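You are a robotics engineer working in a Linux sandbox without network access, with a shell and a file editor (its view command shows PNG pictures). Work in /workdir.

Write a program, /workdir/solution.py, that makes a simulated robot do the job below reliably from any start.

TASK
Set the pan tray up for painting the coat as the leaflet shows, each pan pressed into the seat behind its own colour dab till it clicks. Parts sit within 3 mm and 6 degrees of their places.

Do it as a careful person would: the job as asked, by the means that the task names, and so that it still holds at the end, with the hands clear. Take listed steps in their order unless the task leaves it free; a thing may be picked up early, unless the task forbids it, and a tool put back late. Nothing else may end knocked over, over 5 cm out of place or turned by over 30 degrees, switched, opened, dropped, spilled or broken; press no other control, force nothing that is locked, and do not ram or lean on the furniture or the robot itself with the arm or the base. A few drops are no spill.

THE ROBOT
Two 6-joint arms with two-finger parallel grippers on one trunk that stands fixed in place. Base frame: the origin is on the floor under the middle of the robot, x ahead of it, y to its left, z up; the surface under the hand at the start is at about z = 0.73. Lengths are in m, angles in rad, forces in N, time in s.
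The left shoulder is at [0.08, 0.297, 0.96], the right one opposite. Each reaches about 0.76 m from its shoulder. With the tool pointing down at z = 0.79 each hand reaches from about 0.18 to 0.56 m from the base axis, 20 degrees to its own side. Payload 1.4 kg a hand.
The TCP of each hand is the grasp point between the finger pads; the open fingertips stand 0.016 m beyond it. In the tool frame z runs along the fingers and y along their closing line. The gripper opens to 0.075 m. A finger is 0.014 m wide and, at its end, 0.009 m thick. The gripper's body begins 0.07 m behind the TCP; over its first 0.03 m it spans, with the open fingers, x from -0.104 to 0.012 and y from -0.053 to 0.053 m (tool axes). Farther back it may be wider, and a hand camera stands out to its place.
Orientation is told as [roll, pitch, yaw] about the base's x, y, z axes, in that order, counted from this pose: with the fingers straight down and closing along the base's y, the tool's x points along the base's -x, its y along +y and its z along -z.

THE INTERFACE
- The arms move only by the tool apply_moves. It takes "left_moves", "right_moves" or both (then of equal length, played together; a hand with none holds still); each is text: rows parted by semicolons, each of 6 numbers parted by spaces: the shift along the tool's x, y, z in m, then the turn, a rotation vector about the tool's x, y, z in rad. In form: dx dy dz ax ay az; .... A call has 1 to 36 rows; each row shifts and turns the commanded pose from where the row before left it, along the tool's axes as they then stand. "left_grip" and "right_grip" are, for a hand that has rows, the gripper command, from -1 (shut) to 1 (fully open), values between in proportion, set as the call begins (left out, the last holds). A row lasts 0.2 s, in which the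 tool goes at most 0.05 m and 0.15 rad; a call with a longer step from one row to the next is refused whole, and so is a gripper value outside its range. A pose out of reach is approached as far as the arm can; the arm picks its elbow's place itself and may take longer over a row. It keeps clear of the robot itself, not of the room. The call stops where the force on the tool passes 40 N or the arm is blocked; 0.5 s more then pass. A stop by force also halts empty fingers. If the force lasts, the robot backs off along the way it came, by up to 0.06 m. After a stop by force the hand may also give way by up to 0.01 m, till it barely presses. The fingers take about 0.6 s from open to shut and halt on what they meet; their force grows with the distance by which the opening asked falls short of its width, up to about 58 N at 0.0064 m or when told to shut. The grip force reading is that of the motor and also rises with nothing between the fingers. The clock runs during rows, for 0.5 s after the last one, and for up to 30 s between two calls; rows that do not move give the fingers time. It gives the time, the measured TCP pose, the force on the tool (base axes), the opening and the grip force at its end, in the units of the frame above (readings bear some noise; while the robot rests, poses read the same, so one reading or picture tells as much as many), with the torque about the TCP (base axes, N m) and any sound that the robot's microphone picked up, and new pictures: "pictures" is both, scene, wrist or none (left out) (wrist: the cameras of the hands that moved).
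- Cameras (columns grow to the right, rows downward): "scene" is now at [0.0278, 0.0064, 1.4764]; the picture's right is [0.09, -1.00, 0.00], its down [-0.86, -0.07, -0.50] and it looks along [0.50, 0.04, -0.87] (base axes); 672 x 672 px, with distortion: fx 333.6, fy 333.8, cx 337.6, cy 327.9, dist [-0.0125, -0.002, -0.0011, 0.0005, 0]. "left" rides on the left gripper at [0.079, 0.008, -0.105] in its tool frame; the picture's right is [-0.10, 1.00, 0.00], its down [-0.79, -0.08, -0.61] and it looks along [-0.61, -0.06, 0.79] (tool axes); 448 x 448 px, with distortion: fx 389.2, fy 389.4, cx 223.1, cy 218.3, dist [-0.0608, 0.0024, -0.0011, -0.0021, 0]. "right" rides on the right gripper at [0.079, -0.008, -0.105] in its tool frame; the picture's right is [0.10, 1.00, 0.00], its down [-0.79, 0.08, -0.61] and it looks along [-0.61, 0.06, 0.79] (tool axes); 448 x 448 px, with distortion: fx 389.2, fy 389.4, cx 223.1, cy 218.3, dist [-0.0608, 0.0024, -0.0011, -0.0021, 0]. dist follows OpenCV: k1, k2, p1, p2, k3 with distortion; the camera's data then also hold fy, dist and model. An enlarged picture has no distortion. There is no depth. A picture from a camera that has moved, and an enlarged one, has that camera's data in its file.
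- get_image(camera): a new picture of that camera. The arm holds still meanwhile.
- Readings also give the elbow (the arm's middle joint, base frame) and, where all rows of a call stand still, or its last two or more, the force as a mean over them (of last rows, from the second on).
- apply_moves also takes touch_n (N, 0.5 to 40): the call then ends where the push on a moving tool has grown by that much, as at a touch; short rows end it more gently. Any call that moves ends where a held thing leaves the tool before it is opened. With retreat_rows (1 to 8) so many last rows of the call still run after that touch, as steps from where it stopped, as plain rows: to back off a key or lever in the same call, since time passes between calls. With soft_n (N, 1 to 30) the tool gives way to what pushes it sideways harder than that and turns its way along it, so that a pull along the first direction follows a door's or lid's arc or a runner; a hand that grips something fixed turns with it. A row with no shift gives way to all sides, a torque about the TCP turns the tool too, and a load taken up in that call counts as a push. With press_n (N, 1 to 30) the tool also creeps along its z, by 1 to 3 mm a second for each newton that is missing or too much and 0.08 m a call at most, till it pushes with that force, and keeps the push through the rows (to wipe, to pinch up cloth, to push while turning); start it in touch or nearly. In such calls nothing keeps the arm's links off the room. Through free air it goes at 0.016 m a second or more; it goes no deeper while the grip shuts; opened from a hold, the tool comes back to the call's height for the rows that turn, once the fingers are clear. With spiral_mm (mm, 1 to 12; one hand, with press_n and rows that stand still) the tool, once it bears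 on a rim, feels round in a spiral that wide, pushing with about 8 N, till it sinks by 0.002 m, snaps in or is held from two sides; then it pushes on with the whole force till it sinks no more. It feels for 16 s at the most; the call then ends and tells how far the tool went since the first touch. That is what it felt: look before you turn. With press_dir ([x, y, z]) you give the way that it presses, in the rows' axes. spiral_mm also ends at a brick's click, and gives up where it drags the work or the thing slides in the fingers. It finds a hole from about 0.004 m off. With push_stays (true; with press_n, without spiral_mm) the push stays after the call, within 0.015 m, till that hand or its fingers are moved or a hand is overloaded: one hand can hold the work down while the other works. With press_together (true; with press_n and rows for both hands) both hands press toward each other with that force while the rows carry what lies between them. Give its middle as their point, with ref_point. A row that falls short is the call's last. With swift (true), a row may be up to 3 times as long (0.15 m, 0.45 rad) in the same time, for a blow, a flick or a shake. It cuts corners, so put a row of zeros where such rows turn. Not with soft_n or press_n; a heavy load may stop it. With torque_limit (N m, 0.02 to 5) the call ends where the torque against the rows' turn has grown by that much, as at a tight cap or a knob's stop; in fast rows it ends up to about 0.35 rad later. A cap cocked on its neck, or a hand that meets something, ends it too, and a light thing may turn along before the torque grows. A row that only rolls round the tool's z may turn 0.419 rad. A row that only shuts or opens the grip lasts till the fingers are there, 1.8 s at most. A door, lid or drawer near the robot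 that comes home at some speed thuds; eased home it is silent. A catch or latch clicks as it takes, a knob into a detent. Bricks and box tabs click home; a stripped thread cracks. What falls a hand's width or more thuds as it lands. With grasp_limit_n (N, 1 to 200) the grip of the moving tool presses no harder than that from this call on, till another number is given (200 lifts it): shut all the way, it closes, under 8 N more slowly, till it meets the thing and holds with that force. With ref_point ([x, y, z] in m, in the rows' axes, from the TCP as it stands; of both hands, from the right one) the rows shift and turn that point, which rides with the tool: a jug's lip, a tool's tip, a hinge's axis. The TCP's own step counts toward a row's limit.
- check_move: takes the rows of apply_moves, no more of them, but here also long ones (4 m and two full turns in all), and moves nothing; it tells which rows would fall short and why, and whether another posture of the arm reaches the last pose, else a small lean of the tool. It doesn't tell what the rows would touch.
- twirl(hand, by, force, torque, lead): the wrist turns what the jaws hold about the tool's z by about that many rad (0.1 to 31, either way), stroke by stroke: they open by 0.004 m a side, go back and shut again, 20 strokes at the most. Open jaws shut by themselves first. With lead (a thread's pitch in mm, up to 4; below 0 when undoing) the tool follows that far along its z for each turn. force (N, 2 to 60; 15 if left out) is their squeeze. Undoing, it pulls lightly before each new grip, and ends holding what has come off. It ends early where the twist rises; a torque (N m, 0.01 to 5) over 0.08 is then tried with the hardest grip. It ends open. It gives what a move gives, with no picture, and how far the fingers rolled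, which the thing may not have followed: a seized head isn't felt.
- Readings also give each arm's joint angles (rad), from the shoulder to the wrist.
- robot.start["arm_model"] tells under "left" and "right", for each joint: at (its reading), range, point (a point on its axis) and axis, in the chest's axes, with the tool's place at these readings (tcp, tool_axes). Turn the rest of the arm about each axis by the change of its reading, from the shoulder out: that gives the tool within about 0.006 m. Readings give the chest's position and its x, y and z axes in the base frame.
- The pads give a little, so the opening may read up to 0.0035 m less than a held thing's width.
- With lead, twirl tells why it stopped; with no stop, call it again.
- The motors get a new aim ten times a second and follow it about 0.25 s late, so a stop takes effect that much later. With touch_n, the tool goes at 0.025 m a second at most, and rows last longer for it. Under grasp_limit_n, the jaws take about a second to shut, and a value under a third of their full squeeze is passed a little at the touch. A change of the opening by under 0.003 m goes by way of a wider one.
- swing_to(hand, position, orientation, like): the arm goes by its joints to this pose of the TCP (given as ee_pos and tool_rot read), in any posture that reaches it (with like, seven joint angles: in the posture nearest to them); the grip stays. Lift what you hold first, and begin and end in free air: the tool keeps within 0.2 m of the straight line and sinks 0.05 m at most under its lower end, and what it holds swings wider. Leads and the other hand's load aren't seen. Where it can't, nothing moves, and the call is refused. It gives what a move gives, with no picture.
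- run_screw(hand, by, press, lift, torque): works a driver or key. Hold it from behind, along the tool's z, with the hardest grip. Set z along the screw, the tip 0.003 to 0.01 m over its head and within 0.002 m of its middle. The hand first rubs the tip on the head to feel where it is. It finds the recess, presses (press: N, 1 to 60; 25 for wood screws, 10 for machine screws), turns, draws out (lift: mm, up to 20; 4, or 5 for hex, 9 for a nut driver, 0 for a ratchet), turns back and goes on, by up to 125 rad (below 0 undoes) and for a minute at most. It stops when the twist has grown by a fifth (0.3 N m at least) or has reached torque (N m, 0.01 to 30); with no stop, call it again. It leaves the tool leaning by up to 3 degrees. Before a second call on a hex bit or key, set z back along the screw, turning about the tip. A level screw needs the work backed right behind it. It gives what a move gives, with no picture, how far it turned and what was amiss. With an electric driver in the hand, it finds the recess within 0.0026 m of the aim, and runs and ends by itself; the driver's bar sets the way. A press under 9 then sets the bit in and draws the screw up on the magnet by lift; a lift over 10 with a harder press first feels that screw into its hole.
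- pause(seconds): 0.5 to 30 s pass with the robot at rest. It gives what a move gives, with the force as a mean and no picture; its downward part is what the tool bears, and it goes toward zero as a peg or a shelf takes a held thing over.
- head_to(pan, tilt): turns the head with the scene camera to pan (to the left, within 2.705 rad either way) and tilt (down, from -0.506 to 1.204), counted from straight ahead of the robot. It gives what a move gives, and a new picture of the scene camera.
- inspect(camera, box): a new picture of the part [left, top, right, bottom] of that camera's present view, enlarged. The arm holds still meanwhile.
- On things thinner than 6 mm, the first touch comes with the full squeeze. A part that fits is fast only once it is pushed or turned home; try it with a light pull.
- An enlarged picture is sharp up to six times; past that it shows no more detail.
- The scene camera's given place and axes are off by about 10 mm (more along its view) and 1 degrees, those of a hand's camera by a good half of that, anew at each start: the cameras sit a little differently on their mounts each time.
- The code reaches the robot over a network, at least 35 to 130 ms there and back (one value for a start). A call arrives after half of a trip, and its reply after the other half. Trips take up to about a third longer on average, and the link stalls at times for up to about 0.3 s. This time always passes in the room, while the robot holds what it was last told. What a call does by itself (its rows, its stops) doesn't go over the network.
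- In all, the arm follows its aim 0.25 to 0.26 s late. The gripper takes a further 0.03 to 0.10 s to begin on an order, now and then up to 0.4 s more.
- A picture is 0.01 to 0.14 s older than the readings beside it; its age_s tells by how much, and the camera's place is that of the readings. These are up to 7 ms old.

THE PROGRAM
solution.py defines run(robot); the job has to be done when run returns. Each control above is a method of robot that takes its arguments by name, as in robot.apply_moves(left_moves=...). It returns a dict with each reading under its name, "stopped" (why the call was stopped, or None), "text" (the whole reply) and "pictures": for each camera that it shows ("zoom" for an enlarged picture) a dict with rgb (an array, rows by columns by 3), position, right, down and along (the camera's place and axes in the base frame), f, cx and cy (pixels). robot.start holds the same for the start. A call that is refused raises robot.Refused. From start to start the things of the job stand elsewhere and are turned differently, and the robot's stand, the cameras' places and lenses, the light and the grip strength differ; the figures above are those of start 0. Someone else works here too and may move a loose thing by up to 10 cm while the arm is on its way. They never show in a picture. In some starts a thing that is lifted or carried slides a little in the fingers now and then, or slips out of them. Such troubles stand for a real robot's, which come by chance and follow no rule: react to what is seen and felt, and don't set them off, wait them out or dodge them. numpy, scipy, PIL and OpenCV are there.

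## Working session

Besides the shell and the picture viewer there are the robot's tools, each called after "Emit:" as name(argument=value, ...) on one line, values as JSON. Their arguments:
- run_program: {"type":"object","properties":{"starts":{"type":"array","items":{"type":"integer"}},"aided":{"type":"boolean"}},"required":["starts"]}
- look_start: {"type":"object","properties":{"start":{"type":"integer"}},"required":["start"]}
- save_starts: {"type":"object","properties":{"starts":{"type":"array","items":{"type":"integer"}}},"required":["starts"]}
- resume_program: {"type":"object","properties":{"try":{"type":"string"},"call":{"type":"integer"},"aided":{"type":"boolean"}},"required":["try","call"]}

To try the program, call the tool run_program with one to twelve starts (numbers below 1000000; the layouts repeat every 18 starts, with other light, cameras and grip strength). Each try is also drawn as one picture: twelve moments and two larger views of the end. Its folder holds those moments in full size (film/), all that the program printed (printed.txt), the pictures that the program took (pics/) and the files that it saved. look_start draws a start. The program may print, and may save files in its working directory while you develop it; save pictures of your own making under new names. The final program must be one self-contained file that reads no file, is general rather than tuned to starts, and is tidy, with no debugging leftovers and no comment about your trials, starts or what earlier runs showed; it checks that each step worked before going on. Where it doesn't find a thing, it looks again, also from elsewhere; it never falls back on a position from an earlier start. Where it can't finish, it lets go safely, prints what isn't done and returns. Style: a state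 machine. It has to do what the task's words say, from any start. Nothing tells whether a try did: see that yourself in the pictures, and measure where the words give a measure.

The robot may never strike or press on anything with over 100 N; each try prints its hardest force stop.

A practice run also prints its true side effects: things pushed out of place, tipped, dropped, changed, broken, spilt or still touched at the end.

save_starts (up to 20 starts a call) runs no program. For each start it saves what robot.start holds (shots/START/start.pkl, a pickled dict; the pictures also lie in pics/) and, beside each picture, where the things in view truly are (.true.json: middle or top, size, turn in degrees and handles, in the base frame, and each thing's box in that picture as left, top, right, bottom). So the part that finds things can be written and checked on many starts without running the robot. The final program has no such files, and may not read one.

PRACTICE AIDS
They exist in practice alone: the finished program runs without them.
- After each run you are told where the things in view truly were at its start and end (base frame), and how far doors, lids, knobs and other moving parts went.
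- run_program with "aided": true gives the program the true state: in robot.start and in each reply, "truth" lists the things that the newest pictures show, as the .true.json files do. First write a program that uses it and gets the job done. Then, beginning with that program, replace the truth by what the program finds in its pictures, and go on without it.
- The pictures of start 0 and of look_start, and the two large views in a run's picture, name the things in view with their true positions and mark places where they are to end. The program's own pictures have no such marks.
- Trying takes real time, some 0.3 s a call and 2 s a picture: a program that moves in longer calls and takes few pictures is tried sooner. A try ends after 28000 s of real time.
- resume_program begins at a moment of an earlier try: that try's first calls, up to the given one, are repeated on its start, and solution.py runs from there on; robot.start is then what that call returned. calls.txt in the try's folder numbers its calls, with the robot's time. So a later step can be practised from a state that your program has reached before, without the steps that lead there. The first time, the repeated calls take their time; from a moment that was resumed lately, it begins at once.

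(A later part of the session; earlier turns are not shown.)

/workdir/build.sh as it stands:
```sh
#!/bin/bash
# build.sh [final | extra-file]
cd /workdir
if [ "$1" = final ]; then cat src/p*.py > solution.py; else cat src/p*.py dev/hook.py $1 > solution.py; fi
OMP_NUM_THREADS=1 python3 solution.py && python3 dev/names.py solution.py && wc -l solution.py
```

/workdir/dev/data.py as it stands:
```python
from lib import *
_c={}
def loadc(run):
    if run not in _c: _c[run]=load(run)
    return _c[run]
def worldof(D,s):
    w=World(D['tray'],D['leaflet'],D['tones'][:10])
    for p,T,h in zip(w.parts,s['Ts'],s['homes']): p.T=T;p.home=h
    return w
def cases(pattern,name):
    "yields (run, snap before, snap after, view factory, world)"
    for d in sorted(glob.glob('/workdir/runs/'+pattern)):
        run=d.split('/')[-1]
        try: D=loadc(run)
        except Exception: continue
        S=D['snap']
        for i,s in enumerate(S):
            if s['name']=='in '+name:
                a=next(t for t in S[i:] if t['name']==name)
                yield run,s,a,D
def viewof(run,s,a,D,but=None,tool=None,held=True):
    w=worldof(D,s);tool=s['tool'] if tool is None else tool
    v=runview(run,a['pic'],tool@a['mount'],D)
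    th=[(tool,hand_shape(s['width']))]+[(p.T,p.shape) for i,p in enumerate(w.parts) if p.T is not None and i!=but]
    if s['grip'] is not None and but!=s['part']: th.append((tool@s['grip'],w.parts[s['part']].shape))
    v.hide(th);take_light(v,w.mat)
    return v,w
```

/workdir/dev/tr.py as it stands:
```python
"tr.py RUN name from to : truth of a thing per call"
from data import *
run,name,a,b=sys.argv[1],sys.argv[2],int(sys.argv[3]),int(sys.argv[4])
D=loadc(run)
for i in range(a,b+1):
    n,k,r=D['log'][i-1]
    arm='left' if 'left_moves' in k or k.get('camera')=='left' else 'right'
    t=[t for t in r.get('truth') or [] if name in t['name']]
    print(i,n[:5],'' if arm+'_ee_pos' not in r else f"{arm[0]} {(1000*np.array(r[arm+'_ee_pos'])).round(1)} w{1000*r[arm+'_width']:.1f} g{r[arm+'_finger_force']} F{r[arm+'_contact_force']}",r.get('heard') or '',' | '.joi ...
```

```bash
cd /workdir; cat src/p7_*.py
```

```text
# ----------------------------------------------------------------------------- the state machine

HEAD_AIMS = [(0.0, 1.05), (-0.15, 0.95), (0.15, 1.15)]
ZOOM_SPOTS = [(0, 160, 0), (30, -290, 0)]   # on the mat
LOOKOUTS = [(-250, -1), (230, 1), (-20, 1), (-480, -1)]     # along the mat, and which arm looks from there
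TRIES = 10                                  # mishaps with one part before it is given up
# Where a part is offered to its seat, one after the other: along the tool's x and y.
OFFERS = [(0, 0), (0, 0), (-1.5, 0), (1.5, 0), (0, 1.5), (0, -1.5), (-3, 0), (3, 0)]
ARM_ERROR = (10, 10, 6, 1.7, 1.7, 1.7)      # how far a hand may be from where it is thought to be
# How far a part may be from where it is thought to be in the tool frame.
JUST_GRASPED, CARRIED, SLID = (0.7, 0.7, 0.7, 1, 1, 1), (0.7, 0.1, 0.7, 0.15, 1, 0.15), (3, 0.3, 3, 0.3, 4, 0.3)
BRUSH_CARRIED, BRUSH_SLID = (0.3, 1.5, 0.1, 0.1, 0.3, 1.5), (0.3, 0.3, 3, 0.3, 4, 0.3)      # along and across it


class Job:
    """Each state does one step, checks it, and gives the next state."""

    def __init__(self, robot):
        self.robot = robot
        self.arms = [Arm(name, robot.start, self.call) for name in ("left", "right")]
        self.world = self.part = self.leg = self.arm = self.scene = None
        self.boxes = []                     # the parts of the scene camera's picture that are enlarged
        self.backdrops = []                 # those pictures at first, if every part was found in them
        self.mend = pose()                  # takes the scene camera's told pose to its true one
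        self.fixes = None                   # what was known of the arm before it went for the part
        self.grip = None                    # the pose of the held part in the tool frame
        self.offers = 0                     # how often the held part has missed its seat
        self.catches = 0                    # how many hold a pan, by the sounds
        self.mishaps = 0                    # since the last part went home
        self.surveyed = False               # whether the table was looked over since a part was last moved

    def run(self):
        state = self.start
        while state:
            try:
                state = state()
            except Trouble as trouble:
                print(f"{self.part.name if self.part else 'Looking'}: {trouble}")
                self.mishaps += 1
                state = self.recover if self.world and self.mishaps < 3 * TRIES else self.finish

    def call(self, control, **arguments):
        """Uses a control of the robot, and listens: a pan snaps into its catch, and pops out of it."""
        try:
            reply = getattr(self.robot, control)(**arguments)
        except self.robot.Refused as refusal:
            raise Trouble(f"{control} was refused: {refusal}") from None
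        for sound in re.findall("snap|pop", str(reply.get("heard"))) if self.world else []:
            self.catches += 1 if sound == "snap" else -1
            if sound == "pop":
                for part in self.world.parts:
                    part.fast = False
            elif self.part and self.part.shape is PAN:
                self.part.clicked = self.part.fast = True
        return reply

    # States.

    def start(self):
        """Swings the arms out of the way, and finds the tray, the leaflet and the colour dabs."""
        for arm in self.arms:
            arm.follow([arm.rest])
        for pan, down in HEAD_AIMS:
            self.scene = View(self.call("head_to", pan=pan, tilt=down)["pictures"]["scene"])
            rough = find_tray(self.scene)
            if rough is None:
                continue
            self.boxes = [self.scene.box_round(apply(rough, np.array([spot]))[0], 135) for spot in ZOOM_SPOTS]
            views = self.zooms(rough)
            seen = refine_tray(views, rough)
            if seen is None:
                continue
            tray = pose((*seen[:2, 3], MAT_TOP), Z * gap(pose(), seen)[5])
            self.mend = tray @ inv(seen)
            for view in views + [self.scene]:
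                view.camera = self.mend @ view.told
                take_light(view, tray)
            self.world = World(tray, find_leaflet(views, tray), read_dabs(views[0], tray))
            self.world.search(views)
            self.backdrops = views if all(part.T is not None for part in self.world.parts) else []
            return self.choose
        return self.finish

    def survey(self):
        """Looks over the table again with the arms out of the way."""
        world = self.world
        self.park()
        views = self.zooms(world.mat)
        world.follow_tray(views)
        for part in world.parts:
            if part.T is not None and not part.clicked:
                world.track(views, part)
        if self.part is None or self.part.tries < TRIES / 2:
            for view, earlier in zip(views, self.backdrops):
                view.erase_unchanged(earlier)
        world.search(views)
        self.surveyed = True
        return self.choose

    def seek(self):
        """Looks for a missing part with the hands' cameras."""
        world = self.world
        for along, side in LOOKOUTS:
            self.arm = next(arm for arm in self.arms if arm.side == side)
            self.park(but=self.arm)
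            x, y, _ = world.mat[:3, 3]
            self.travel(pose((max(x - 170, 280), y + along, MAT_TOP + 170), DOWN), OPEN)
            view = self.arm.see()
            self.take_bearing(view)
            take_light(view, world.mat)
            view.hide(self.things(but=world.parts))
            world.search([view])
            if self.part.T is not None:
                break
        return self.choose

    def choose(self):
        """Takes the leaflet's next step, and plans how to carry its part. A loose pan comes first."""
        self.part = self.leg = None
        if not all(arm.fixes for arm in self.arms):
            return self.calibrate
        due = self.doubted()[::-1] + [part for part in self.world.parts if not part.home]
        part = self.part = next((part for part in due if part.tries < TRIES), None)
        if part is None or part.shape is BRUSH and not self.world.rest.home:
            return self.finish if self.surveyed else self.survey
        if part.T is None:
            part.tries += 1
            return self.seek if self.surveyed and part.tries % 2 else self.survey
        if part.post:
            return self.revisit
        self.leg = plan_leg(self.world, self.arms, part)
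        if self.leg is None:
            part.tries += 2
            raise Trouble("no hand can get hold of it")
        self.arm, self.fixes = self.leg.arm, self.leg.arm.fixes
        self.park(but=self.arm)
        return self.approach

    def calibrate(self):
        """Measures an arm's camera mount against its fingers, and the arm against the tray."""
        arm = self.arm = next(arm for arm in self.arms[::-1] if not arm.fixes)
        self.park(but=arm)
        base = SHOULDER * (1, arm.side, 0)
        x, y, _ = self.world.tray[:3, 3] - base
        for nearer, aside in ((0, 0), (25, 4), (10, -5)):
            swing = pose(base, Z * (np.degrees(np.arctan2(y, x)) + aside * arm.side))
            self.travel(swing @ pose((min(np.hypot(x, y) - 50, 445) - nearer, 0, MAT_TOP + 90), DOWN), OPEN)
            view = arm.see()
            mount = find_mount(view, arm.mount, arm.width)
            if mount is None:
                continue
            arm.mount, view.camera = mount, arm.tool @ mount
            if any(self.take_bearing(view, doubt=doubt) for doubt in (1, 1.6, 2.2)):
                return self.choose
        raise Trouble(f"the {arm.name} hand's camera does not make out the fingers and the tray")

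    def approach(self):
        """Brings the hand over the part and finds the part there. If it lies otherwise, the plan is void."""
        part, leg = self.part, self.leg
        self.travel(raised(leg.start @ leg.entry, 38), leg.opening)
        if not self.spot(reach=1):
            part.tries += 1
            return self.survey
        off = gap(leg.start, likest(part.shape, part.T, leg.start))
        if (norm(off[:3]) > 4 or norm(off[3:]) > 6) and part.tries % 2 == 0:
            part.tries += 1
            return self.choose
        return self.grasp

    def grasp(self):
        """Lowers the fingers round the part and shuts them."""
        arm, part, leg = self.arm, self.part, self.leg
        aim = likest(part.shape, part.T, leg.start) @ leg.entry
        tips = apply(aim, np.array([(7, 0, 16), (-7, 0, 16)]))[:, 2].min()
        up = Z - aim[:3, 1] * aim[2, 1]     # along the pads
        arm.steer(pose(up / up[2] * (apply(part.T, part.bulk)[:, 2].max() + 6 - tips)) @ aim, 2, 4)
        if not self.spot(reach=0.3):
            raise Trouble("it is not where it was")
        leg.start = likest(part.shape, part.T, leg.start)
        arm.steer(leg.start @ leg.entry, min(1.5, leg.play / 3), 0.9)
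        miss = gap(inv(leg.entry), inv(arm.tool) @ leg.start)
        arm.grip(0)
        self.surveyed = False
        if abs(arm.width - leg.width + 1.5) > 4:
            raise Trouble("the fingers did not close on it")
        self.grip, part.T, self.offers = moved(inv(leg.hold), miss * (1, 0, 1, 0, 1, 0)), None, 0
        return self.carry

    def carry(self):
        """Lifts the part, sees how it sits in the fingers, and takes it to over its next place."""
        arm, leg = self.arm, self.leg
        arm.lift(18)
        self.feel(arm.see(), JUST_GRASPED)
        self.travel(self.seating())
        return self.line_up if leg.last else self.set_down

    def line_up(self):
        """Steers the part to just over its seat, by pictures that show both."""
        arm, part, leg = self.arm, self.part, self.leg
        for _ in range(5):
            view = arm.see()
            self.feel(view)
            if not self.take_bearing(view) and not self.take_bearing(view, doubt=1.6):
                raise Trouble("the hand's camera does not make out the tray")
            miss = gap(arm.tool @ self.grip, raised(leg.end, part.depth + 5))
            if norm(miss[:2]) < 2.5 and abs(miss[2]) < 4.5 and norm(miss[3:]) < 2.5:
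                break
            arm.steer(raised(self.seating(), part.depth + 5), 1.2, 3)
        return self.press

    def press(self):
        """Lowers the part into its seat. A pan is pressed till it clicks; the others only drop in."""
        arm, part = self.arm, self.part
        aim = self.seating()
        arm.sink(pose(aim[:3, :2] @ OFFERS[self.offers] * (1, 1, 0)) @ aim, 18 if part.shape is PAN else 14, 12)
        if part.fast:
            arm.relax(9)
            return self.release
        view = arm.see()
        self.feel(view, depth=part.depth)
        sunk = self.take_bearing(view) and -part.off_goal(arm.tool @ self.grip)[2] < part.depth / 2
        arm.relax(4)
        if sunk or part.fast:
            return self.release
        self.offers += 1
        if self.offers == len(OFFERS):
            raise Trouble("it does not go into its seat")
        arm.lift(6)
        return self.line_up

    def set_down(self):
        """Stands the part on the mat."""
        arm, part, leg = self.arm, self.part, self.leg
        self.feel(arm.see())
        aim = leg.end @ inv(self.grip)
        arm.follow([raised(aim, 10)], 10)
        arm.sink(aim, 12, 10)
        arm.relax(4)
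        part.relays += 1
        part.clicked = part.fast = False
        return self.release

    def release(self):
        """Opens the fingers as far as there is room, and draws them up clear of the part."""
        arm, part, leg = self.arm, self.part, self.leg
        obstacles = self.world.obstacles()
        tool = leg.end @ inv(self.grip)
        room = [clearance(obstacles, raised(tool, 2)[None], hand_cloud(leg.width + 2 * play), 2)[0] for play in PLAYS]
        part.T, self.grip = leg.end, None
        arm.grip(leg.width + 2 * max(play for play, left in zip(PLAYS, room) if left >= min(room[0], 1.5)))
        self.withdraw()
        return self.check if leg.last else self.survey

    def revisit(self):
        """Goes back for a close look at a part that may have left its seat."""
        self.arm, tool = self.part.post
        self.park(but=self.arm)
        self.travel(tool, OPEN)
        return self.check

    def check(self):
        """Sees whether the part sits in its seat."""
        arm, part = self.arm, self.part
        view = arm.see()
        known = self.take_bearing(view)
        T, support = self.find(view, 2)
        seen, part.post = known and support > SURE, (arm, arm.tool)
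        part.crooked = norm(part.off_goal(T)[3:])
        part.home = part.clicked and part not in self.doubted() if part.shape is PAN else seen and part.sits(T)
        if part.home:
            part.T, self.mishaps = part.goal, 0
        elif part.shape is PAN and (part.sits(T, 2) if seen else part.clicked):
            return self.secure
        else:
            print(f"{part.name}: it does not sit in its seat")
            part.T, part.post, part.clicked = T if support > SURE else None, None, False
            part.tries += 1
        return self.choose

    def secure(self):
        """Presses on a pan in its seat with the shut fingertips. If it was loose, it clicks."""
        arm, part = self.arm, self.part
        aim = plan_push(self.world, arm, part)
        self.travel(raised(aim, 20), PUSH_OPENING)
        if not self.take_bearing(arm.see()):
            raise Trouble("the hand's camera does not make out the tray")
        arm.steer(raised(aim, 6), 2, 3)
        arm.sink(aim, 22, 14)
        part.home = part.fast = part.clicked = part.fast or part.clicked and part.crooked < 3
        part.tries += 1
        if self.catches < sum(pan.clicked for pan in self.world.parts) and not self.doubted():
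            part = max((pan for pan in self.world.parts if pan.clicked), key=lambda pan: pan.crooked)
            part.home = part.fast = part.clicked = False
        if not part.clicked:
            print(f"{part.name}: it does not click, and is to be set in anew")
            part.post = None
        arm.relax(4)
        self.withdraw()
        return self.choose

    def recover(self):
        """Frees the hand after a mishap: what it still holds is stood on the mat."""
        arm, part, leg = self.arm, self.part, self.leg
        if part:
            part.tries += 1
        if self.grip is not None and arm.width > leg.width - 5:
            if part.fast:
                return self.release
            part.failed.append((arm, leg.end @ leg.hold))
            arm.lift(18)
            self.leg = plan_put_down(self.world, part, leg, self.grip)
            self.travel(self.leg.end @ inv(self.grip))
            return self.set_down
        if leg and self.grip is None:
            part.failed.append((arm, leg.start @ leg.entry))
            arm.fixes = self.fixes
        self.grip = None
        if arm:
            self.let_go()
        return self.survey

    def finish(self):
        """Clears the hands away and tells what is left undone."""
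        if self.world is None:
            print("Not done: the tray was not found.")
            return None
        try:
            if self.arm:
                self.let_go()
            self.park()
        except Trouble as trouble:
            print(f"Not done: the arms are not parked; {trouble}")
        for part in self.world.parts:
            if not part.home:
                print(f"Not done: {part.name} is not in its place.")
        if self.catches < sum(part.clicked for part in self.world.parts):
            print("Not done: a pan has popped out of its catch.")
        return None

    # Helpers.

    def doubted(self):
        """If a catch has let go: the pans that have clicked, but not since."""
        clicked = [part for part in self.world.parts if part.clicked]
        return [part for part in clicked if not part.fast and self.catches < len(clicked)]

    def zooms(self, mat):
        """Enlarged pictures of the scene camera that together show the table."""
        views = []
        for box in self.boxes:
            view = View(self.call("inspect", camera="scene", box=box)["pictures"]["zoom"])
            view.camera = self.mend @ view.told
            take_light(view, mat)
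            views.append(view)
        return views

    def park(self, but=None):
        for arm in self.arms:
            if arm is not but and norm(arm.tool[:3, 3] - arm.rest[:3, 3]) > 40:
                arm.follow(arm.route(arm.rest, self.world.obstacles(), hand_cloud(arm.width), 18))

    def travel(self, goal, opening=None):
        """Takes the hand, and what it holds, to a pose or as near over it as is safe."""
        arm = self.arm
        if self.grip is None:
            cloud, margin = np.r_[hand_cloud(arm.width), hand_cloud(opening)], 18
        else:
            cloud, margin = np.r_[hand_cloud(arm.width), np.insert(apply(self.grip, self.part.bulk), 3, 0, axis=1)], 12
        arm.follow(arm.route(goal, self.world.obstacles(), cloud, margin), opening=opening)

    def seating(self):
        """The tool's pose that puts the part, as it now sits in the fingers, in its next place."""
        tool = (self.leg.end @ inv(self.grip))[None]
        room = clearance(self.world.obstacles(), tool, hand_cloud(self.leg.width + 2), 1)[0]
        if self.arm.leeway(tool)[0] < -2 or room < -1.5:
            raise Trouble("it sits badly in the fingers")
        return tool[0]

    def withdraw(self):
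        """Draws the hand straight up from between the parts."""
        arm = self.arm
        clear = arm.tool[2, 3] + 26
        for _ in range(3):
            if arm.tool[2, 3] < clear:
                arm.lift(clear + 5 - arm.tool[2, 3])

    def let_go(self):
        """Opens shut fingers, after lowering what they hold till it stands, and draws a low hand up."""
        arm = self.arm
        if self.grip is not None:
            arm.sink(arm.tool, 12, 10)
        arm.relax(4)
        if arm.opening == 0 and arm.width > 3:
            arm.grip(arm.width + 7)
        if arm.tool[2, 3] < MAT_TOP + 70:
            self.withdraw()

    def things(self, but):
        """The hand and the parts, as (pose, shape), save for some parts."""
        arm = self.arm
        found = [(arm.tool, hand_shape(arm.width + 3))]
        found += [(part.T, part.shape) for part in self.world.parts if part.T is not None and part not in but]
        if self.grip is not None and self.part not in but:
            found.append((arm.tool @ self.grip, self.part.shape))
        return found

    def take_bearing(self, view, stands=False, doubt=1):
        """Learns where the hand truly is from the tray, or the brush stands, if the picture shows them well."""
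        arm, world = self.arm, self.world
        seated = [part for part in world.parts if part.home]
        shape, known, least = ((STANDS, world.mat, 0.6) if stands else
                               (TRAY.holding([(part.seat, part.shape) for part in seated]), world.tray, 0.72))
        view.hide(self.things(but=seated))
        T, support, _ = locate(view, shape, known, doubt * np.array(ARM_ERROR))
        if support > least:
            arm.learn(known @ inv(T) @ arm.tool)
            view.camera = arm.tool @ arm.mount
        return support > least

    def find(self, view, reach):
        """The part's pose and its support, in a picture whose camera's place is well known."""
        part = self.part
        view.hide(self.things(but=[part]))
        seated = norm(part.off_goal(part.T)[:3]) < 12
        if part.shape is BRUSH:
            T = likest(BRUSH, pose((*part.T[:2, 3], part.goal[2, 3]), part.T[:3, :3]), part.T) if seated else part.T
            return locate(view, BRUSH, T, (reach, reach, 0.1, 0.1, 0.1, 2))[:2]
        return locate(view, part.look.sunk(part.depth) if seated else part.look, part.T, (reach, reach, 4, 5, 5, 5))[:2]

    def spot(self, reach):
        """Whether the part is under the hand. With no better landmark near, it tells where the hand truly is."""
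        arm, part, world = self.arm, self.part, self.world
        view, place = arm.see(), part.T[:2, 3]
        on_stands = part.shape is BRUSH and part.T[2, 3] > MAT_TOP + 10
        if self.take_bearing(view) if world.on_tray(part.T) else on_stands and self.take_bearing(view, stands=True):
            part.T, support = self.find(view, 5 * reach)
        else:
            view.hide(self.things(but=[part]))
            lean = 7 if world.uneven(part, part.T) else 1.5
            for doubt in (reach, 1.8 * reach):
                seen, support, _ = locate(view, part.look, part.T, doubt * np.array((10, 10, 6, lean, lean, 6)))
                if support > SURE:
                    break
            if norm(seen[:2, 3] - place) > 12:
                if not part.tries:
                    return False
                take_light(view, world.mat)
                support *= world.misfit(view, part, seen) < 3
            if support > SURE:
                part.T = world.laid(part, pose((*place, 0), seen[:3, :3]))
                arm.learn(part.T @ inv(seen) @ arm.tool)
        if support <= SURE:
            part.T = None
            part.sought.append(place)
        return support > SURE

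    def feel(self, view, spread=CARRIED, depth=0):
        """Measures how the held part sits in the fingers, and so follows it if it slides."""
        arm, part = self.arm, self.part
        if arm.width < self.leg.width - 5:
            raise Trouble("it has slipped from the fingers")
        view.hide(self.things(but=[part]))
        held, look, wider, axes = arm.tool @ self.grip, part.look, SLID, arm.tool[:3, :3]
        if part.shape is BRUSH:
            spread, wider, axes = BRUSH_CARRIED, BRUSH_SLID, levelled(BRUSH, held)[:3, :3]
        elif depth:
            look = look.sunk(depth)
        seen, support, _ = fit([view], look, held, spread, frame=axes)
        if support < 0.8:
            slid, better, _ = locate(view, look, held, wider, axes)
            seen = slid if better > support + 0.13 else seen
        self.grip = inv(arm.tool) @ seen


def run(robot):
    Job(robot).run()
```

```bash
cd /workdir; cat dev/x5.py; cat dev/hook.py; cat runs/021_start5/trace.txt | cut -c1-220 | head -120
```

```text
def prepare(job):
    f=Job.choose
    def g(j):
        for i,p in enumerate(j.world.parts):
            if i not in (10,11): p.tries=99
        if j.world.parts[10].relays or j.world.parts[10].tries>5: j.world.parts[10].tries=j.world.parts[11].tries=99
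        return f(j)
    Job.choose=g
    lw=Arm.leeway
    Arm.leeway=lambda a,t: lw(a,t)+6


# ======================= development hook =======================
import pickle, time, traceback, os
np.set_printoptions(suppress=True, linewidth=200, precision=2)
LOG = []; TRACE = []; JOB = [None]; PIC = [0]; T0 = time.time()
def say(*a):
    TRACE.append(f"[{len(LOG)} t{next((l[2]['time_s'] for l in LOG[::-1] if 'time_s' in l[2]),0)}] " + ' '.join(str(x) for x in a))
class Proxy:
    def __init__(s, robot): s._r = robot; s.start = robot.start; s.Refused = robot.Refused
    def __getattr__(s, name):
        def call(**k):
            r = getattr(s._r, name)(**k)
            light = dict(r); light['pictures'] = {c: {a: b for a, b in p.items() if a != 'rgb'} for c, p in r.get('pictures', {}).items()}
            LOG.append((name, k, light))
            if r.get('pictures'): PIC[0] = len(LOG)
            extra = [l for l in r.get('text', '').split('\n') if l.strip() and not any(l.startswith(p) for p in ('time_s', 'left', 'right', 'chest', 'head pan', 'stopped'))]
            if name != 'apply_moves' and r.get('heard'): say('  HEARD', name, r['heard'])
            if name == 'apply_moves' and (r.get('stopped') or 'press_n' in k or 'touch_n' in k or 'heard' in r.get('text', '') or any('short' in l for l in extra)):
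                arm = 'left' if 'left_moves' in k else 'right'
                say('  MOVE', {a: b for a, b in k.items() if 'moves' not in a and a != 'press_dir'}, 'F', r[arm + '_contact_force'], 'w', r[arm + '_width'], (r.get('stopped') or '')[:110], ' | '.join(extra)[:400])
            return r
        return call
def overlay(view, items, name):
    k = 2; im = cv2.resize(np.uint8(255 * (view.rgb / 255.) ** 0.7), None, fx=k, fy=k, interpolation=cv2.INTER_CUBIC)
    cols = [(255, 0, 0), (0, 200, 0), (0, 120, 255), (255, 0, 255), (255, 160, 0)]
    for j, (shape, T) in enumerate(items):
        for u, w in view.outline(shape, T)[1]:
            cv2.circle(im, (int(((u + .5) * k - .5) * 16), int(((w + .5) * k - .5) * 16)), 18, cols[j % 5], -1, cv2.LINE_AA, 4)
    cv2.imwrite(f'ov_{PIC[0]:04d}_{name}.jpg', im[..., ::-1], [cv2.IMWRITE_JPEG_QUALITY, 85])
LASTFIT = []; _fit = fit
def fit(views, shape, *a, **k):
    r = _fit(views, shape, *a, **k); LASTFIT.append((views[0], shape, r)); return r
SNAP = []
def snap(job, name):
    w = job.world
    SNAP.append(dict(name=name, call=len(LOG), pic=PIC[0], grip=job.grip, part=w.parts.index(job.part) if job.part else None,
                     arm=job.arm.name if job.arm else None, tool=job.arm.tool if job.arm else None, mount=job.arm.mount if job.arm else None,
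                     width=job.arm.width if job.arm else None, Ts=[p.T for p in w.parts] if w else None, homes=[p.home for p in w.parts] if w else None,
                     tray=w and w.tray, leg=None if job.leg is None else {k: v for k, v in vars(job.leg).items() if k != 'arm'}))
def wrap(name):
    f = getattr(Job, name)
    def g(job, *a, **k):
        LASTFIT.clear(); before = job.grip; tb = job.arm.tool if job.arm else None; snap(job, 'in ' + name)
        try:
            return f(job, *a, **k)
        finally:
            try: report(job, name, before, tb)
            except Exception: say('report failed', traceback.format_exc()[-300:])
            snap(job, name)
    setattr(Job, name, g)
def report(job, name, before, tb):
    arm, part, leg = job.arm, job.part, job.leg
    best = lambda shape: max((x for x in LASTFIT if (x[1].half == part.shape.half).all()), key=lambda x: x[2][1], default=None)
    if name in ('start', 'survey') and job.world:
        say(name, 'tray', job.world.tray[:2, 3], 'missing', [p.name for p in job.world.parts if p.T is None], 'doubted', [p.name for p in job.world.parts if p.post and not p.home])
        for j, v in enumerate({id(x[0]): x[0] for x in LASTFIT if x[0] is not job.scene}.values()):
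            overlay(v, [(p.shape, p.T) for p in job.world.parts if p.T is not None] + [(TRAY, job.world.tray), (LEAFLET, job.world.leaflet)], f'{name}{j}')
    elif name == 'choose' and part and leg and part.T is not None:
        a, b = leg.start @ leg.entry, leg.end @ leg.hold
        say(f"== {part.name} at {part.T[:3,3].round(0)} tilt {tilt(part.T):.0f}: {leg.arm.name} c{leg.cost:.1f} w{leg.width:.0f}/{leg.opening:.0f} lean {180-tilt(a):.0f},{180-tilt(b):.0f} slack {slack(posture(leg.arm.side,a)):.0f},{slack(posture(leg.arm.side,b)):.0f}", '' if leg.last else f'via {leg.end[:3,3].round(0)}')
    elif name == 'take_bearing':
        b = max((x for x in LASTFIT if x[1] is STANDS or (x[1].half == TRAY.half).all()), key=lambda x: x[2][1])
        say('  bearing' + (' stands' if b[1] is STANDS else ''), f'{b[2][1]:.2f}', 'd', gap(tb, arm.tool).round(1), '' if job.grip is None else f'off {-part.off_goal(arm.tool @ job.grip).round(1)}')
        overlay(b[0], [(b[1], job.world.tray if b[1] is TRAY else job.world.mat)], 'tray')
    elif name == 'spot':
        b = best(part.shape)
        say('  spot', f'{b[2][1]:.2f}', 'd', gap(tb, arm.tool).round(1), 'err', arm.error(arm.read).round(1))
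        overlay(b[0], [(part.look, b[2][0])], 'spot')
    elif name == 'feel' and LASTFIT:
        b = best(part.shape)
        say('  feel', f'{b[2][1]:.2f}', 'w', round(arm.width, 1), 'grip-plan', gap(inv(leg.hold), job.grip).round(1) if job.grip is not None else None)
        overlay(b[0], [(part.look, b[2][0])], 'feel')
    elif name == 'check':
        b = best(part.shape)
        if b and part.T is not None:
            pass
        if b:
            say('  check', f'{b[2][1]:.2f}', 'off', -part.off_goal(b[2][0]).round(1), 'home', part.home); overlay(b[0], [(part.look, b[2][0])], 'check')
    elif name == 'calibrate':
        say('  mount', arm.mount[:3, 3] - CAMERA * (1, arm.side, 1))
    elif name == 'press' and job.grip is not None:
        say('  pressed:', 'clicked', part.fast, 'offers', job.offers)
    elif name == 'approach':
        pass
    elif name == 'secure':
        say('  secure', part.name, 'catches', job.catches, 'clicked', sum(p.clicked for p in job.world.parts))
    else:
        say(' ', name)
for _n in ('start', 'survey', 'seek', 'choose', 'take_bearing', 'spot', 'feel', 'check', 'calibrate', 'press', 'recover', 'finish', 'revisit', 'secure', 'approach'):
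    if hasattr(Job, _n): wrap(_n)
_sink = Arm.sink
def sink(arm, T, *a):
    n = len(LOG); _sink(arm, T, *a); say('  sink', len(LOG) - n, 'miss', gap(T, arm.tool)[:3].round(1), 'lead', arm.lead[:3].round(1), 'Fz', arm.reply[arm.name + '_contact_force'][2])
Arm.sink = sink
_print = print
def print(*a): say('PRINT', *a); _print(f'[{len(LOG)}]', *a)
def run(robot):
    proxy = Proxy(robot)
    if robot.start['time_s'] > 0:
        pics = {n: robot.get_image(camera=n)['pictures'][n] for n in ('left', 'right')}
        proxy.start = dict(robot.pause(seconds=0.5)); proxy.start['pictures'] = pics
    job = Job(proxy)
    try:
        if 'prepare' in globals(): prepare(job)
        job.run()
    except Exception:
        print(traceback.format_exc())
    finally:
        open('trace.txt', 'w').write('\n'.join(TRACE))
        w = job.world
        pickle.dump(dict(log=LOG, snap=SNAP, tray=w and w.mat, leaflet=w and w.leaflet, tones=w and [p.tone for p in w.parts], mend=job.mend), open('log.pkl', 'wb'))
        _print('real', round(time.time() - T0), 'cpu', round(time.process_time()), 'calls', len(LOG), 'catches', job.catches, 'pops', sum('pop' in str(l[2].get('heard')) for l in LOG))
[5 t6.2] start tray [565.85  56.31] missing [] doubted []
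[5 t6.2]   choose
[7 t42.5]   bearing 0.95 d [ 12.8 -18.5  -2.7   2.2  -1.9  -0.6] 
[7 t42.5]   mount [ 4.98  2.01 -5.41]
[7 t42.5]   choose
[10 t55.9]   bearing 0.91 d [ 15.1 -26.   -1.8  -1.5  -1.6  -0.6] 
[10 t55.9]   mount [ 1.48  6.96 -2.95]
[11 t66.6] == back dipper at [ 780. -263.  745.] tilt 0: right c45.2 w38/52 lean 55,55 slack -5,54 
[13 t73.7]   spot 0.89 d [0. 0. 0. 0. 0. 0.] err [  7.3 -25.3  -0.8   2.2  -1.9  -0.6]
[16 t81.3] survey tray [565.85  56.31] missing [] doubted []
[16 t81.3] == back dipper at [ 780. -263.  745.] tilt 1: right c45.1 w38/52 lean 54,55 slack -7,67 
[18 t95.0]   spot 0.87 d [  1.1 -10.1  23.5  -1.5  -4.7   0. ] err [ -2.1 -32.   13.8   0.7  -6.6  -0.4]
[19 t98.4] PRINT back dipper: the right hand does not get to its aim
[20 t99.8]   recover
[23 t106.7] survey tray [565.85  56.31] missing [] doubted []
[23 t106.7] == back dipper at [ 780. -263.  745.] tilt 1: right c48.0 w38/52 lean 54,55 slack -6,67 
[25 t119.5]   spot 0.89 d [ -1.6 -10.2  17.4  -1.5  -3.7   0. ] err [ -2.5 -32.1   9.6   0.8  -5.6  -0.5]
[26 t121.7] PRINT back dipper: the right hand does not get to its aim
[28 t125.0]   recover
[31 t131.7] survey tray [565.85  56.31] missing [] doubted []
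[31 t131.7] == back dipper at [ 780. -263.  745.] tilt 1: right c49.5 w38/52 lean 55,55 slack -12,54 
[33 t144.5]   spot 0.69 d [53.6  3.7 29.4  1.2  1.4  0. ] err [ 64.4 -24.5  30.1   3.4  -0.5  -0.6]
[34 t148.0] PRINT back dipper: the right hand does not get to its aim
[36 t151.6]   recover
[39 t158.2] survey tray [565.85  56.31] missing [] doubted []
[39 t158.2] == back dipper at [ 780. -263.  745.] tilt 1: right c51.0 w38/52 lean 54,55 slack -6,67 
[41 t183.0]   spot 0.90 d [  4.8 -10.   27.2  -1.6  -3.5   0. ] err [  4.1 -31.5  19.9   0.6  -5.5  -0.5]
[46 t189.8] PRINT back dipper: the right hand does not get to its aim
[48 t193.2]   recover
[51 t200.0] survey tray [565.85  56.31] missing [] doubted []
[51 t200.0] == back dipper at [ 780. -263.  745.] tilt 1: right c52.4 w38/52 lean 55,55 slack -12,54 
[53 t213.3]   spot 0.43 d [0. 0. 0. 0. 0. 0.] err [  7.3 -25.3  -0.8   2.2  -1.9  -0.6]
[56 t222.2] survey tray [565.85  56.31] missing [] doubted []
[56 t222.2]   choose
[56 t222.2] PRINT Not done: pan 1 of the back row is not in its place.
[56 t222.2] PRINT Not done: pan 2 of the back row is not in its place.
[56 t222.2] PRINT Not done: pan 3 of the back row is not in its place.
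[56 t222.2] PRINT Not done: pan 4 of the back row is not in its place.
[56 t222.2] PRINT Not done: pan 5 of the back row is not in its place.
[56 t222.2] PRINT Not done: pan 1 of the front row is not in its place.
[56 t222.2] PRINT Not done: pan 2 of the front row is not in its place.
[56 t222.2] PRINT Not done: pan 3 of the front row is not in its place.
[56 t222.2] PRINT Not done: pan 4 of the front row is not in its place.
[56 t222.2] PRINT Not done: pan 5 of the front row is not in its place.
[56 t222.2] PRINT Not done: back dipper is not in its place.
[56 t222.2] PRINT Not done: front dipper is not in its place.
[56 t222.2] PRINT Not done: mixing dish is not in its place.
[56 t222.2] PRINT Not done: brush rest is not in its place.
[56 t222.2] PRINT Not done: blue brush is not in its place.
[56 t222.2] PRINT Not done: yellow brush is not in its place.
[56 t222.2]   finish
```

```bash
cd /workdir; ./build.sh final; ls runs/021_start5 runs/021_start5/film | head -90; python3 dev/tr.py 021_start5 "black brush rest" 0 56; python3 dev/tr.py 021_start5 "steel dipper" 0 56 | head -40; cat dev/t27.py
```

```text
1785 solution.py
runs/021_start5:
calls.txt
film
film.png
log.pkl
ov_0005_start0.jpg
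ov_0005_start1.jpg
ov_0007_tray.jpg
ov_0010_tray.jpg
ov_0013_spot.jpg
ov_0016_survey0.jpg
ov_0016_survey1.jpg
ov_0018_spot.jpg
ov_0023_survey0.jpg
ov_0023_survey1.jpg
ov_0025_spot.jpg
ov_0031_survey0.jpg
ov_0031_survey1.jpg
ov_0033_spot.jpg
ov_0039_survey0.jpg
ov_0039_survey1.jpg
ov_0041_spot.jpg
ov_0051_survey0.jpg
ov_0051_survey1.jpg
ov_0053_spot.jpg
ov_0056_survey0.jpg
ov_0056_survey1.jpg
pics
printed.txt
solution.py
trace.txt

runs/021_start5/film:
00_0s.png
01_43s.png
02_50s.png
03_67s.png
04_74s.png
05_95s.png
06_107s.png
07_132s.png
08_145s.png
09_183s.png
10_193s.png
11_222s.png
0 inspe   [ 666. -291.  739.] yaw 98.0 tilt 90.0
1 apply l [220.8 451.9 979.2] w75.1 g0.0 F[2.5, 0.6, 1.2]  
2 apply r [ 218.4 -449.9  979.6] w74.9 g0.1 F[-0.1, 0.7, -0.1]  
3 head_ r [ 218.5 -449.9  979.6] w74.9 g0.0 F[-1.0, 0.1, -0.5]  [ 681. -290.  746.] yaw -173.0 tilt 10.0
4 inspe   [ 681. -290.  746.] yaw -173.0 tilt 10.0
5 inspe   [ 681. -290.  746.] yaw -173.0 tilt 10.0
6 apply r [424.1 -42.  832.7] w74.9 g0.1 F[-2.3, -2.2, -0.7]  [ 681. -290.  746.] yaw -173.0 tilt 10.0
7 get_i   [ 681. -290.  746.] yaw -173.0 tilt 10.0
8 apply r [ 208.4 -429.6  983.2] w74.9 g0.0 F[-0.1, 0.0, -0.1]  [ 681. -290.  746.] yaw -173.0 tilt 10.0
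9 apply l [459.9 102.2 832.8] w75.1 g0.2 F[3.8, -2.5, 0.1]  [ 681. -290.  746.] yaw -173.0 tilt 10.0
10 get_i   [ 681. -290.  746.] yaw -173.0 tilt 10.0
11 apply l [206.1 475.8 981.1] w75.1 g0.1 F[0.6, 0.2, -0.3]  [ 681. -290.  746.] yaw -173.0 tilt 10.0
12 apply r [ 752.6 -243.3  800.3] w51.9 g0.1 F[7.1, 0.9, 0.4]  [ 681. -290.  746.] yaw -173.0 tilt 10.0
13 get_i   [ 681. -290.  746.] yaw -173.0 tilt 10.0
14 apply r [ 207.7 -431.1  978.7] w51.9 g0.0 F[0.8, -0.5, 1.6]  [ 681. -290.  746.] yaw -173.0 tilt 10.0
15 inspe   [ 681. -290.  746.] yaw -173.0 tilt 10.0
16 inspe   [ 681. -290.  746.] yaw -173.0 tilt 10.0
17 apply r [ 751.3 -243.8  797.9] w51.9 g0.1 F[6.2, 0.6, 0.1]  [ 681. -290.  746.] yaw -173.0 tilt 10.0
18 get_i   [ 681. -290.  746.] yaw -173.0 tilt 10.0
19 apply r [ 752.  -238.9  783.5] w51.9 g0.0 F[6.5, -0.5, -2.5]  [ 681. -290.  746.] yaw -173.0 tilt 10.0
20 apply r [ 752.  -240.9  811.6] w51.9 g0.0 F[-14.2, -1.5, 0.9]  [ 681. -290.  746.] yaw -173.0 tilt 10.0
21 apply r [ 213.  -431.5  985.5] w51.9 g0.0 F[0.5, -0.1, 0.5]  [ 681. -290.  746.] yaw -173.0 tilt 10.0
22 inspe   [ 681. -290.  746.] yaw -173.0 tilt 10.0
23 inspe   [ 681. -290.  746.] yaw -173.0 tilt 10.0
24 apply r [ 751.1 -245.4  799.3] w51.9 g0.1 F[7.4, 0.4, -0.1]  [ 681. -290.  746.] yaw -173.0 tilt 10.0
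25 get_i   [ 681. -290.  746.] yaw -173.0 tilt 10.0
26 apply r [ 756.3 -239.7  791.3] w51.9 g0.2 F[-2.9, 0.7, 1.5]  [ 681. -290.  746.] yaw -173.0 tilt 10.0
27 apply r [ 751.3 -242.6  797.7] w51.9 g0.0 F[-2.9, -0.6, -0.6]  [ 681. -290.  746.] yaw -173.0 tilt 10.0
28 apply r [ 747.1 -244.8  838. ] w51.9 g0.0 F[-7.0, -1.0, -0.7]  [ 681. -290.  746.] yaw -173.0 tilt 10.0
29 apply r [ 208.4 -431.5  983.6] w51.9 g0.1 F[1.0, -0.1, 0.3]  [ 681. -290.  746.] yaw -173.0 tilt 10.0
30 inspe   [ 681. -290.  746.] yaw -173.0 tilt 10.0
31 inspe   [ 681. -290.  746.] yaw -173.0 tilt 10.0
32 apply r [ 743.9 -249.1  778.3] w51.9 g0.1 F[2.4, 0.6, -1.8]  [ 681. -290.  746.] yaw -173.0 tilt 10.0
33 get_i   [ 681. -290.  746.] yaw -173.0 tilt 10.0
34 apply r [ 725.5 -249.   798.8] w51.9 g0.1 F[-9.6, -0.3, 4.1]  [ 666. -291.  739.] yaw 98.0 tilt 90.0
35 apply r [ 729.2 -248.4  798.5] w51.9 g0.0 F[-8.6, -0.9, -0.2]  [ 666. -291.  739.] yaw 98.0 tilt 90.0
36 apply r [ 739.2 -247.7  833.8] w51.9 g0.1 F[0.4, 0.5, -0.5]  [ 666. -291.  739.] yaw 98.0 tilt 90.0
37 apply r [ 207.9 -429.8  983.4] w51.9 g0.0 F[0.9, 0.7, -0.2]  [ 666. -291.  739.] yaw 98.0 tilt 90.0
38 inspe   [ 666. -291.  739.] yaw 98.0 tilt 90.0
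39 inspe   [ 666. -291.  739.] yaw 98.0 tilt 90.0
40 apply r [ 749.9 -246.8  790.8] w51.9 g0.0 F[7.5, 0.7, -0.2]  [ 666. -291.  739.] yaw 98.0 tilt 90.0
41 get_i   [ 666. -291.  739.] yaw 98.0 tilt 90.0
42 apply r [ 748.4 -234.9  756.2] w51.9 g0.1 F[4.2, -0.3, -2.3]  [ 666. -291.  739.] yaw 98.0 tilt 90.0
43 apply r [ 749.7 -235.1  758.4] w51.9 g0.1 F[1.8, -0.4, -0.8]  [ 666. -291.  739.] yaw 98.0 tilt 90.0
44 apply r [ 746.5 -234.   750.4] w51.9 g0.0 F[1.4, 0.3, 0.0]  [ 666. -291.  739.] yaw 98.0 tilt 90.0
45 apply r [ 746.5 -233.9  750.4] w51.9 g0.0 F[0.6, 0.1, -0.4]  [ 666. -291.  739.] yaw 98.0 tilt 90.0
46 apply r [ 755.  -233.   770.8] w51.9 g0.0 F[-4.5, -0.3, 2.6]  [ 666. -291.  739.] yaw 98.0 tilt 90.0
47 apply r [ 751.6 -232.7  780. ] w51.9 g0.1 F[-8.5, -1.3, 1.0]  [ 666. -291.  739.] yaw 98.0 tilt 90.0
48 apply r [ 748.  -232.8  815.3] w51.9 g0.0 F[-0.9, 0.0, -0.4]  [ 666. -291.  739.] yaw 98.0 tilt 90.0
49 apply r [ 210.4 -432.2  984.5] w51.9 g0.1 F[1.2, 0.0, -0.5]  [ 666. -291.  739.] yaw 98.0 tilt 90.0
50 inspe   [ 666. -291.  739.] yaw 98.0 tilt 90.0
51 inspe   [ 666. -291.  739.] yaw 98.0 tilt 90.0
52 apply r [ 741.  -248.6  774.4] w51.9 g0.1 F[6.4, -0.4, -1.4]  [ 666. -291.  739.] yaw 98.0 tilt 90.0
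53 get_i   [ 666. -291.  739.] yaw 98.0 tilt 90.0
54 apply r [ 209.6 -433.2  977.9] w51.9 g0.0 F[2.8, -0.9, 1.6]  [ 666. -291.  739.] yaw 98.0 tilt 90.0
55 inspe   [ 666. -291.  739.] yaw 98.0 tilt 90.0
56 inspe   [ 666. -291.  739.] yaw 98.0 tilt 90.0
0 inspe   [363. -85. 751.] yaw -172.0 tilt 27.0 | [ 767. -236.  745.] yaw 2.0 tilt 0.0
1 apply l [220.8 451.9 979.2] w75.1 g0.0 F[2.5, 0.6, 1.2]  [363. -85. 751.] yaw -172.0 tilt 27.0
2 apply r [ 218.4 -449.9  979.6] w74.9 g0.1 F[-0.1, 0.7, -0.1]  [363. -85. 751.] yaw -172.0 tilt 27.0
3 head_ r [ 218.5 -449.9  979.6] w74.9 g0.0 F[-1.0, 0.1, -0.5]  [363. -85. 751.] yaw -172.0 tilt 27.0 | [ 767. -236.  745.] yaw 2.0 tilt 0.0
4 inspe   [363. -85. 751.] yaw -172.0 tilt 27.0 | [ 767. -236.  745.] yaw 2.0 tilt 0.0
5 inspe   [363. -85. 751.] yaw -172.0 tilt 27.0 | [ 767. -236.  745.] yaw 2.0 tilt 0.0
6 apply r [424.1 -42.  832.7] w74.9 g0.1 F[-2.3, -2.2, -0.7]  [363. -85. 751.] yaw -172.0 tilt 27.0 | [ 767. -236.  745.] yaw 2.0 tilt 0.0
7 get_i   [363. -85. 751.] yaw -172.0 tilt 27.0 | [ 767. -236.  745.] yaw 2.0 tilt 0.0
8 apply r [ 208.4 -429.6  983.2] w74.9 g0.0 F[-0.1, 0.0, -0.1]  [363. -85. 751.] yaw -172.0 tilt 27.0 | [ 767. -236.  745.] yaw 2.0 tilt 0.0
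9 apply l [459.9 102.2 832.8] w75.1 g0.2 F[3.8, -2.5, 0.1]  [363. -85. 751.] yaw -172.0 tilt 27.0 | [ 767. -236.  745.] yaw 2.0 tilt 0.0
10 get_i   [363. -85. 751.] yaw -172.0 tilt 27.0 | [ 767. -236.  745.] yaw 2.0 tilt 0.0
11 apply l [206.1 475.8 981.1] w75.1 g0.1 F[0.6, 0.2, -0.3]  [363. -85. 751.] yaw -172.0 tilt 27.0 | [ 767. -236.  745.] yaw 2.0 tilt 0.0
12 apply r [ 752.6 -243.3  800.3] w51.9 g0.1 F[7.1, 0.9, 0.4]  [363. -85. 751.] yaw -172.0 tilt 27.0 | [ 767. -236.  745.] yaw 2.0 tilt 0.0
13 get_i   [363. -85. 751.] yaw -172.0 tilt 27.0 | [ 767. -236.  745.] yaw 2.0 tilt 0.0
14 apply r [ 207.7 -431.1  978.7] w51.9 g0.0 F[0.8, -0.5, 1.6]  [363. -85. 751.] yaw -172.0 tilt 27.0 | [ 767. -236.  745.] yaw 2.0 tilt 0.0
15 inspe   [363. -85. 751.] yaw -172.0 tilt 27.0 | [ 767. -236.  745.] yaw 2.0 tilt 0.0
16 inspe   [363. -85. 751.] yaw -172.0 tilt 27.0 | [ 767. -236.  745.] yaw 2.0 tilt 0.0
17 apply r [ 751.3 -243.8  797.9] w51.9 g0.1 F[6.2, 0.6, 0.1]  [363. -85. 751.] yaw -172.0 tilt 27.0 | [ 767. -236.  745.] yaw 2.0 tilt 0.0
18 get_i   [363. -85. 751.] yaw -172.0 tilt 27.0 | [ 767. -236.  745.] yaw 2.0 tilt 0.0
19 apply r [ 752.  -238.9  783.5] w51.9 g0.0 F[6.5, -0.5, -2.5]  [363. -85. 751.] yaw -172.0 tilt 27.0 | [ 767. -236.  745.] yaw 2.0 tilt 0.0
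20 apply r [ 752.  -240.9  811.6] w51.9 g0.0 F[-14.2, -1.5, 0.9]  [363. -85. 751.] yaw -172.0 tilt 27.0 | [ 767. -236.  745.] yaw 2.0 tilt 0.0
21 apply r [ 213.  -431.5  985.5] w51.9 g0.0 F[0.5, -0.1, 0.5]  [363. -85. 751.] yaw -172.0 tilt 27.0 | [ 767. -236.  745.] yaw 2.0 tilt 0.0
22 inspe   [363. -85. 751.] yaw -172.0 tilt 27.0 | [ 767. -236.  745.] yaw 2.0 tilt 0.0
23 inspe   [363. -85. 751.] yaw -172.0 tilt 27.0 | [ 767. -236.  745.] yaw 2.0 tilt 0.0
24 apply r [ 751.1 -245.4  799.3] w51.9 g0.1 F[7.4, 0.4, -0.1]  [363. -85. 751.] yaw -172.0 tilt 27.0 | [ 767. -236.  745.] yaw 2.0 tilt 0.0
25 get_i   [363. -85. 751.] yaw -172.0 tilt 27.0 | [ 767. -236.  745.] yaw 2.0 tilt 0.0
26 apply r [ 756.3 -239.7  791.3] w51.9 g0.2 F[-2.9, 0.7, 1.5]  [363. -85. 751.] yaw -172.0 tilt 27.0 | [ 767. -236.  745.] yaw 2.0 tilt 0.0
27 apply r [ 751.3 -242.6  797.7] w51.9 g0.0 F[-2.9, -0.6, -0.6]  [363. -85. 751.] yaw -172.0 tilt 27.0 | [ 767. -236.  745.] yaw 2.0 tilt 0.0
28 apply r [ 747.1 -244.8  838. ] w51.9 g0.0 F[-7.0, -1.0, -0.7]  [363. -85. 751.] yaw -172.0 tilt 27.0 | [ 767. -236.  745.] yaw 2.0 tilt 0.0
29 apply r [ 208.4 -431.5  983.6] w51.9 g0.1 F[1.0, -0.1, 0.3]  [363. -85. 751.] yaw -172.0 tilt 27.0 | [ 767. -236.  745.] yaw 2.0 tilt 0.0
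30 inspe   [363. -85. 751.] yaw -172.0 tilt 27.0 | [ 767. -236.  745.] yaw 2.0 tilt 0.0
31 inspe   [363. -85. 751.] yaw -172.0 tilt 27.0 | [ 767. -236.  745.] yaw 2.0 tilt 0.0
32 apply r [ 743.9 -249.1  778.3] w51.9 g0.1 F[2.4, 0.6, -1.8]  [363. -85. 751.] yaw -172.0 tilt 27.0 | [ 767. -236.  745.] yaw 2.0 tilt 0.0
33 get_i   [363. -85. 751.] yaw -172.0 tilt 27.0 | [ 767. -236.  745.] yaw 2.0 tilt 0.0
34 apply r [ 725.5 -249.   798.8] w51.9 g0.1 F[-9.6, -0.3, 4.1]  [363. -85. 751.] yaw -172.0 tilt 27.0 | [ 767. -236.  745.] yaw 2.0 tilt 0.0
35 apply r [ 729.2 -248.4  798.5] w51.9 g0.0 F[-8.6, -0.9, -0.2]  [363. -85. 751.] yaw -172.0 tilt 27.0 | [ 767. -236.  745.] yaw 2.0 tilt 0.0
36 apply r [ 739.2 -247.7  833.8] w51.9 g0.1 F[0.4, 0.5, -0.5]  [363. -85. 751.] yaw -172.0 tilt 27.0 | [ 767. -236.  745.] yaw 2.0 tilt 0.0
37 apply r [ 207.9 -429.8  983.4] w51.9 g0.0 F[0.9, 0.7, -0.2]  [363. -85. 751.] yaw -172.0 tilt 27.0 | [ 767. -236.  745.] yaw 2.0 tilt 0.0
38 inspe   [363. -85. 751.] yaw -172.0 tilt 27.0 | [ 767. -236.  745.] yaw 2.0 tilt 0.0
39 inspe   [363. -85. 751.] yaw -172.0 tilt 27.0 | [ 767. -236.  745.] yaw 2.0 tilt 0.0
from data import *
run=sys.argv[1];D=loadc(run)
for i in range(int(sys.argv[2])-1,int(sys.argv[3])):
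    n,k,r=D['log'][i]
    arm=next((a for a in ('left','right') if a+'_moves' in k),None)
    if not arm: print(i+1,n);continue
    rows=np.array([[float(x) for x in row.split()] for row in k[arm+'_moves'].split(';')])
    T=pose(1000*np.array(r[arm+'_ee_pos']),Rotation.from_euler('xyz',r[arm+'_tool_rot']).as_matrix()@DOWN)
    print(i+1,arm,len(rows),'cmd',(T[:3,:3]@rows.sum(0)[:3]*1000).round(1),'at',T[:3,3].round(1),'F',r[arm+'_contact_force'],'w',r[arm+'_width'],'slack',slack(posture(1 if arm=='left' else -1,T)).round(0),(r.get('stopped') or '')[:60],r.get('heard',''))
```

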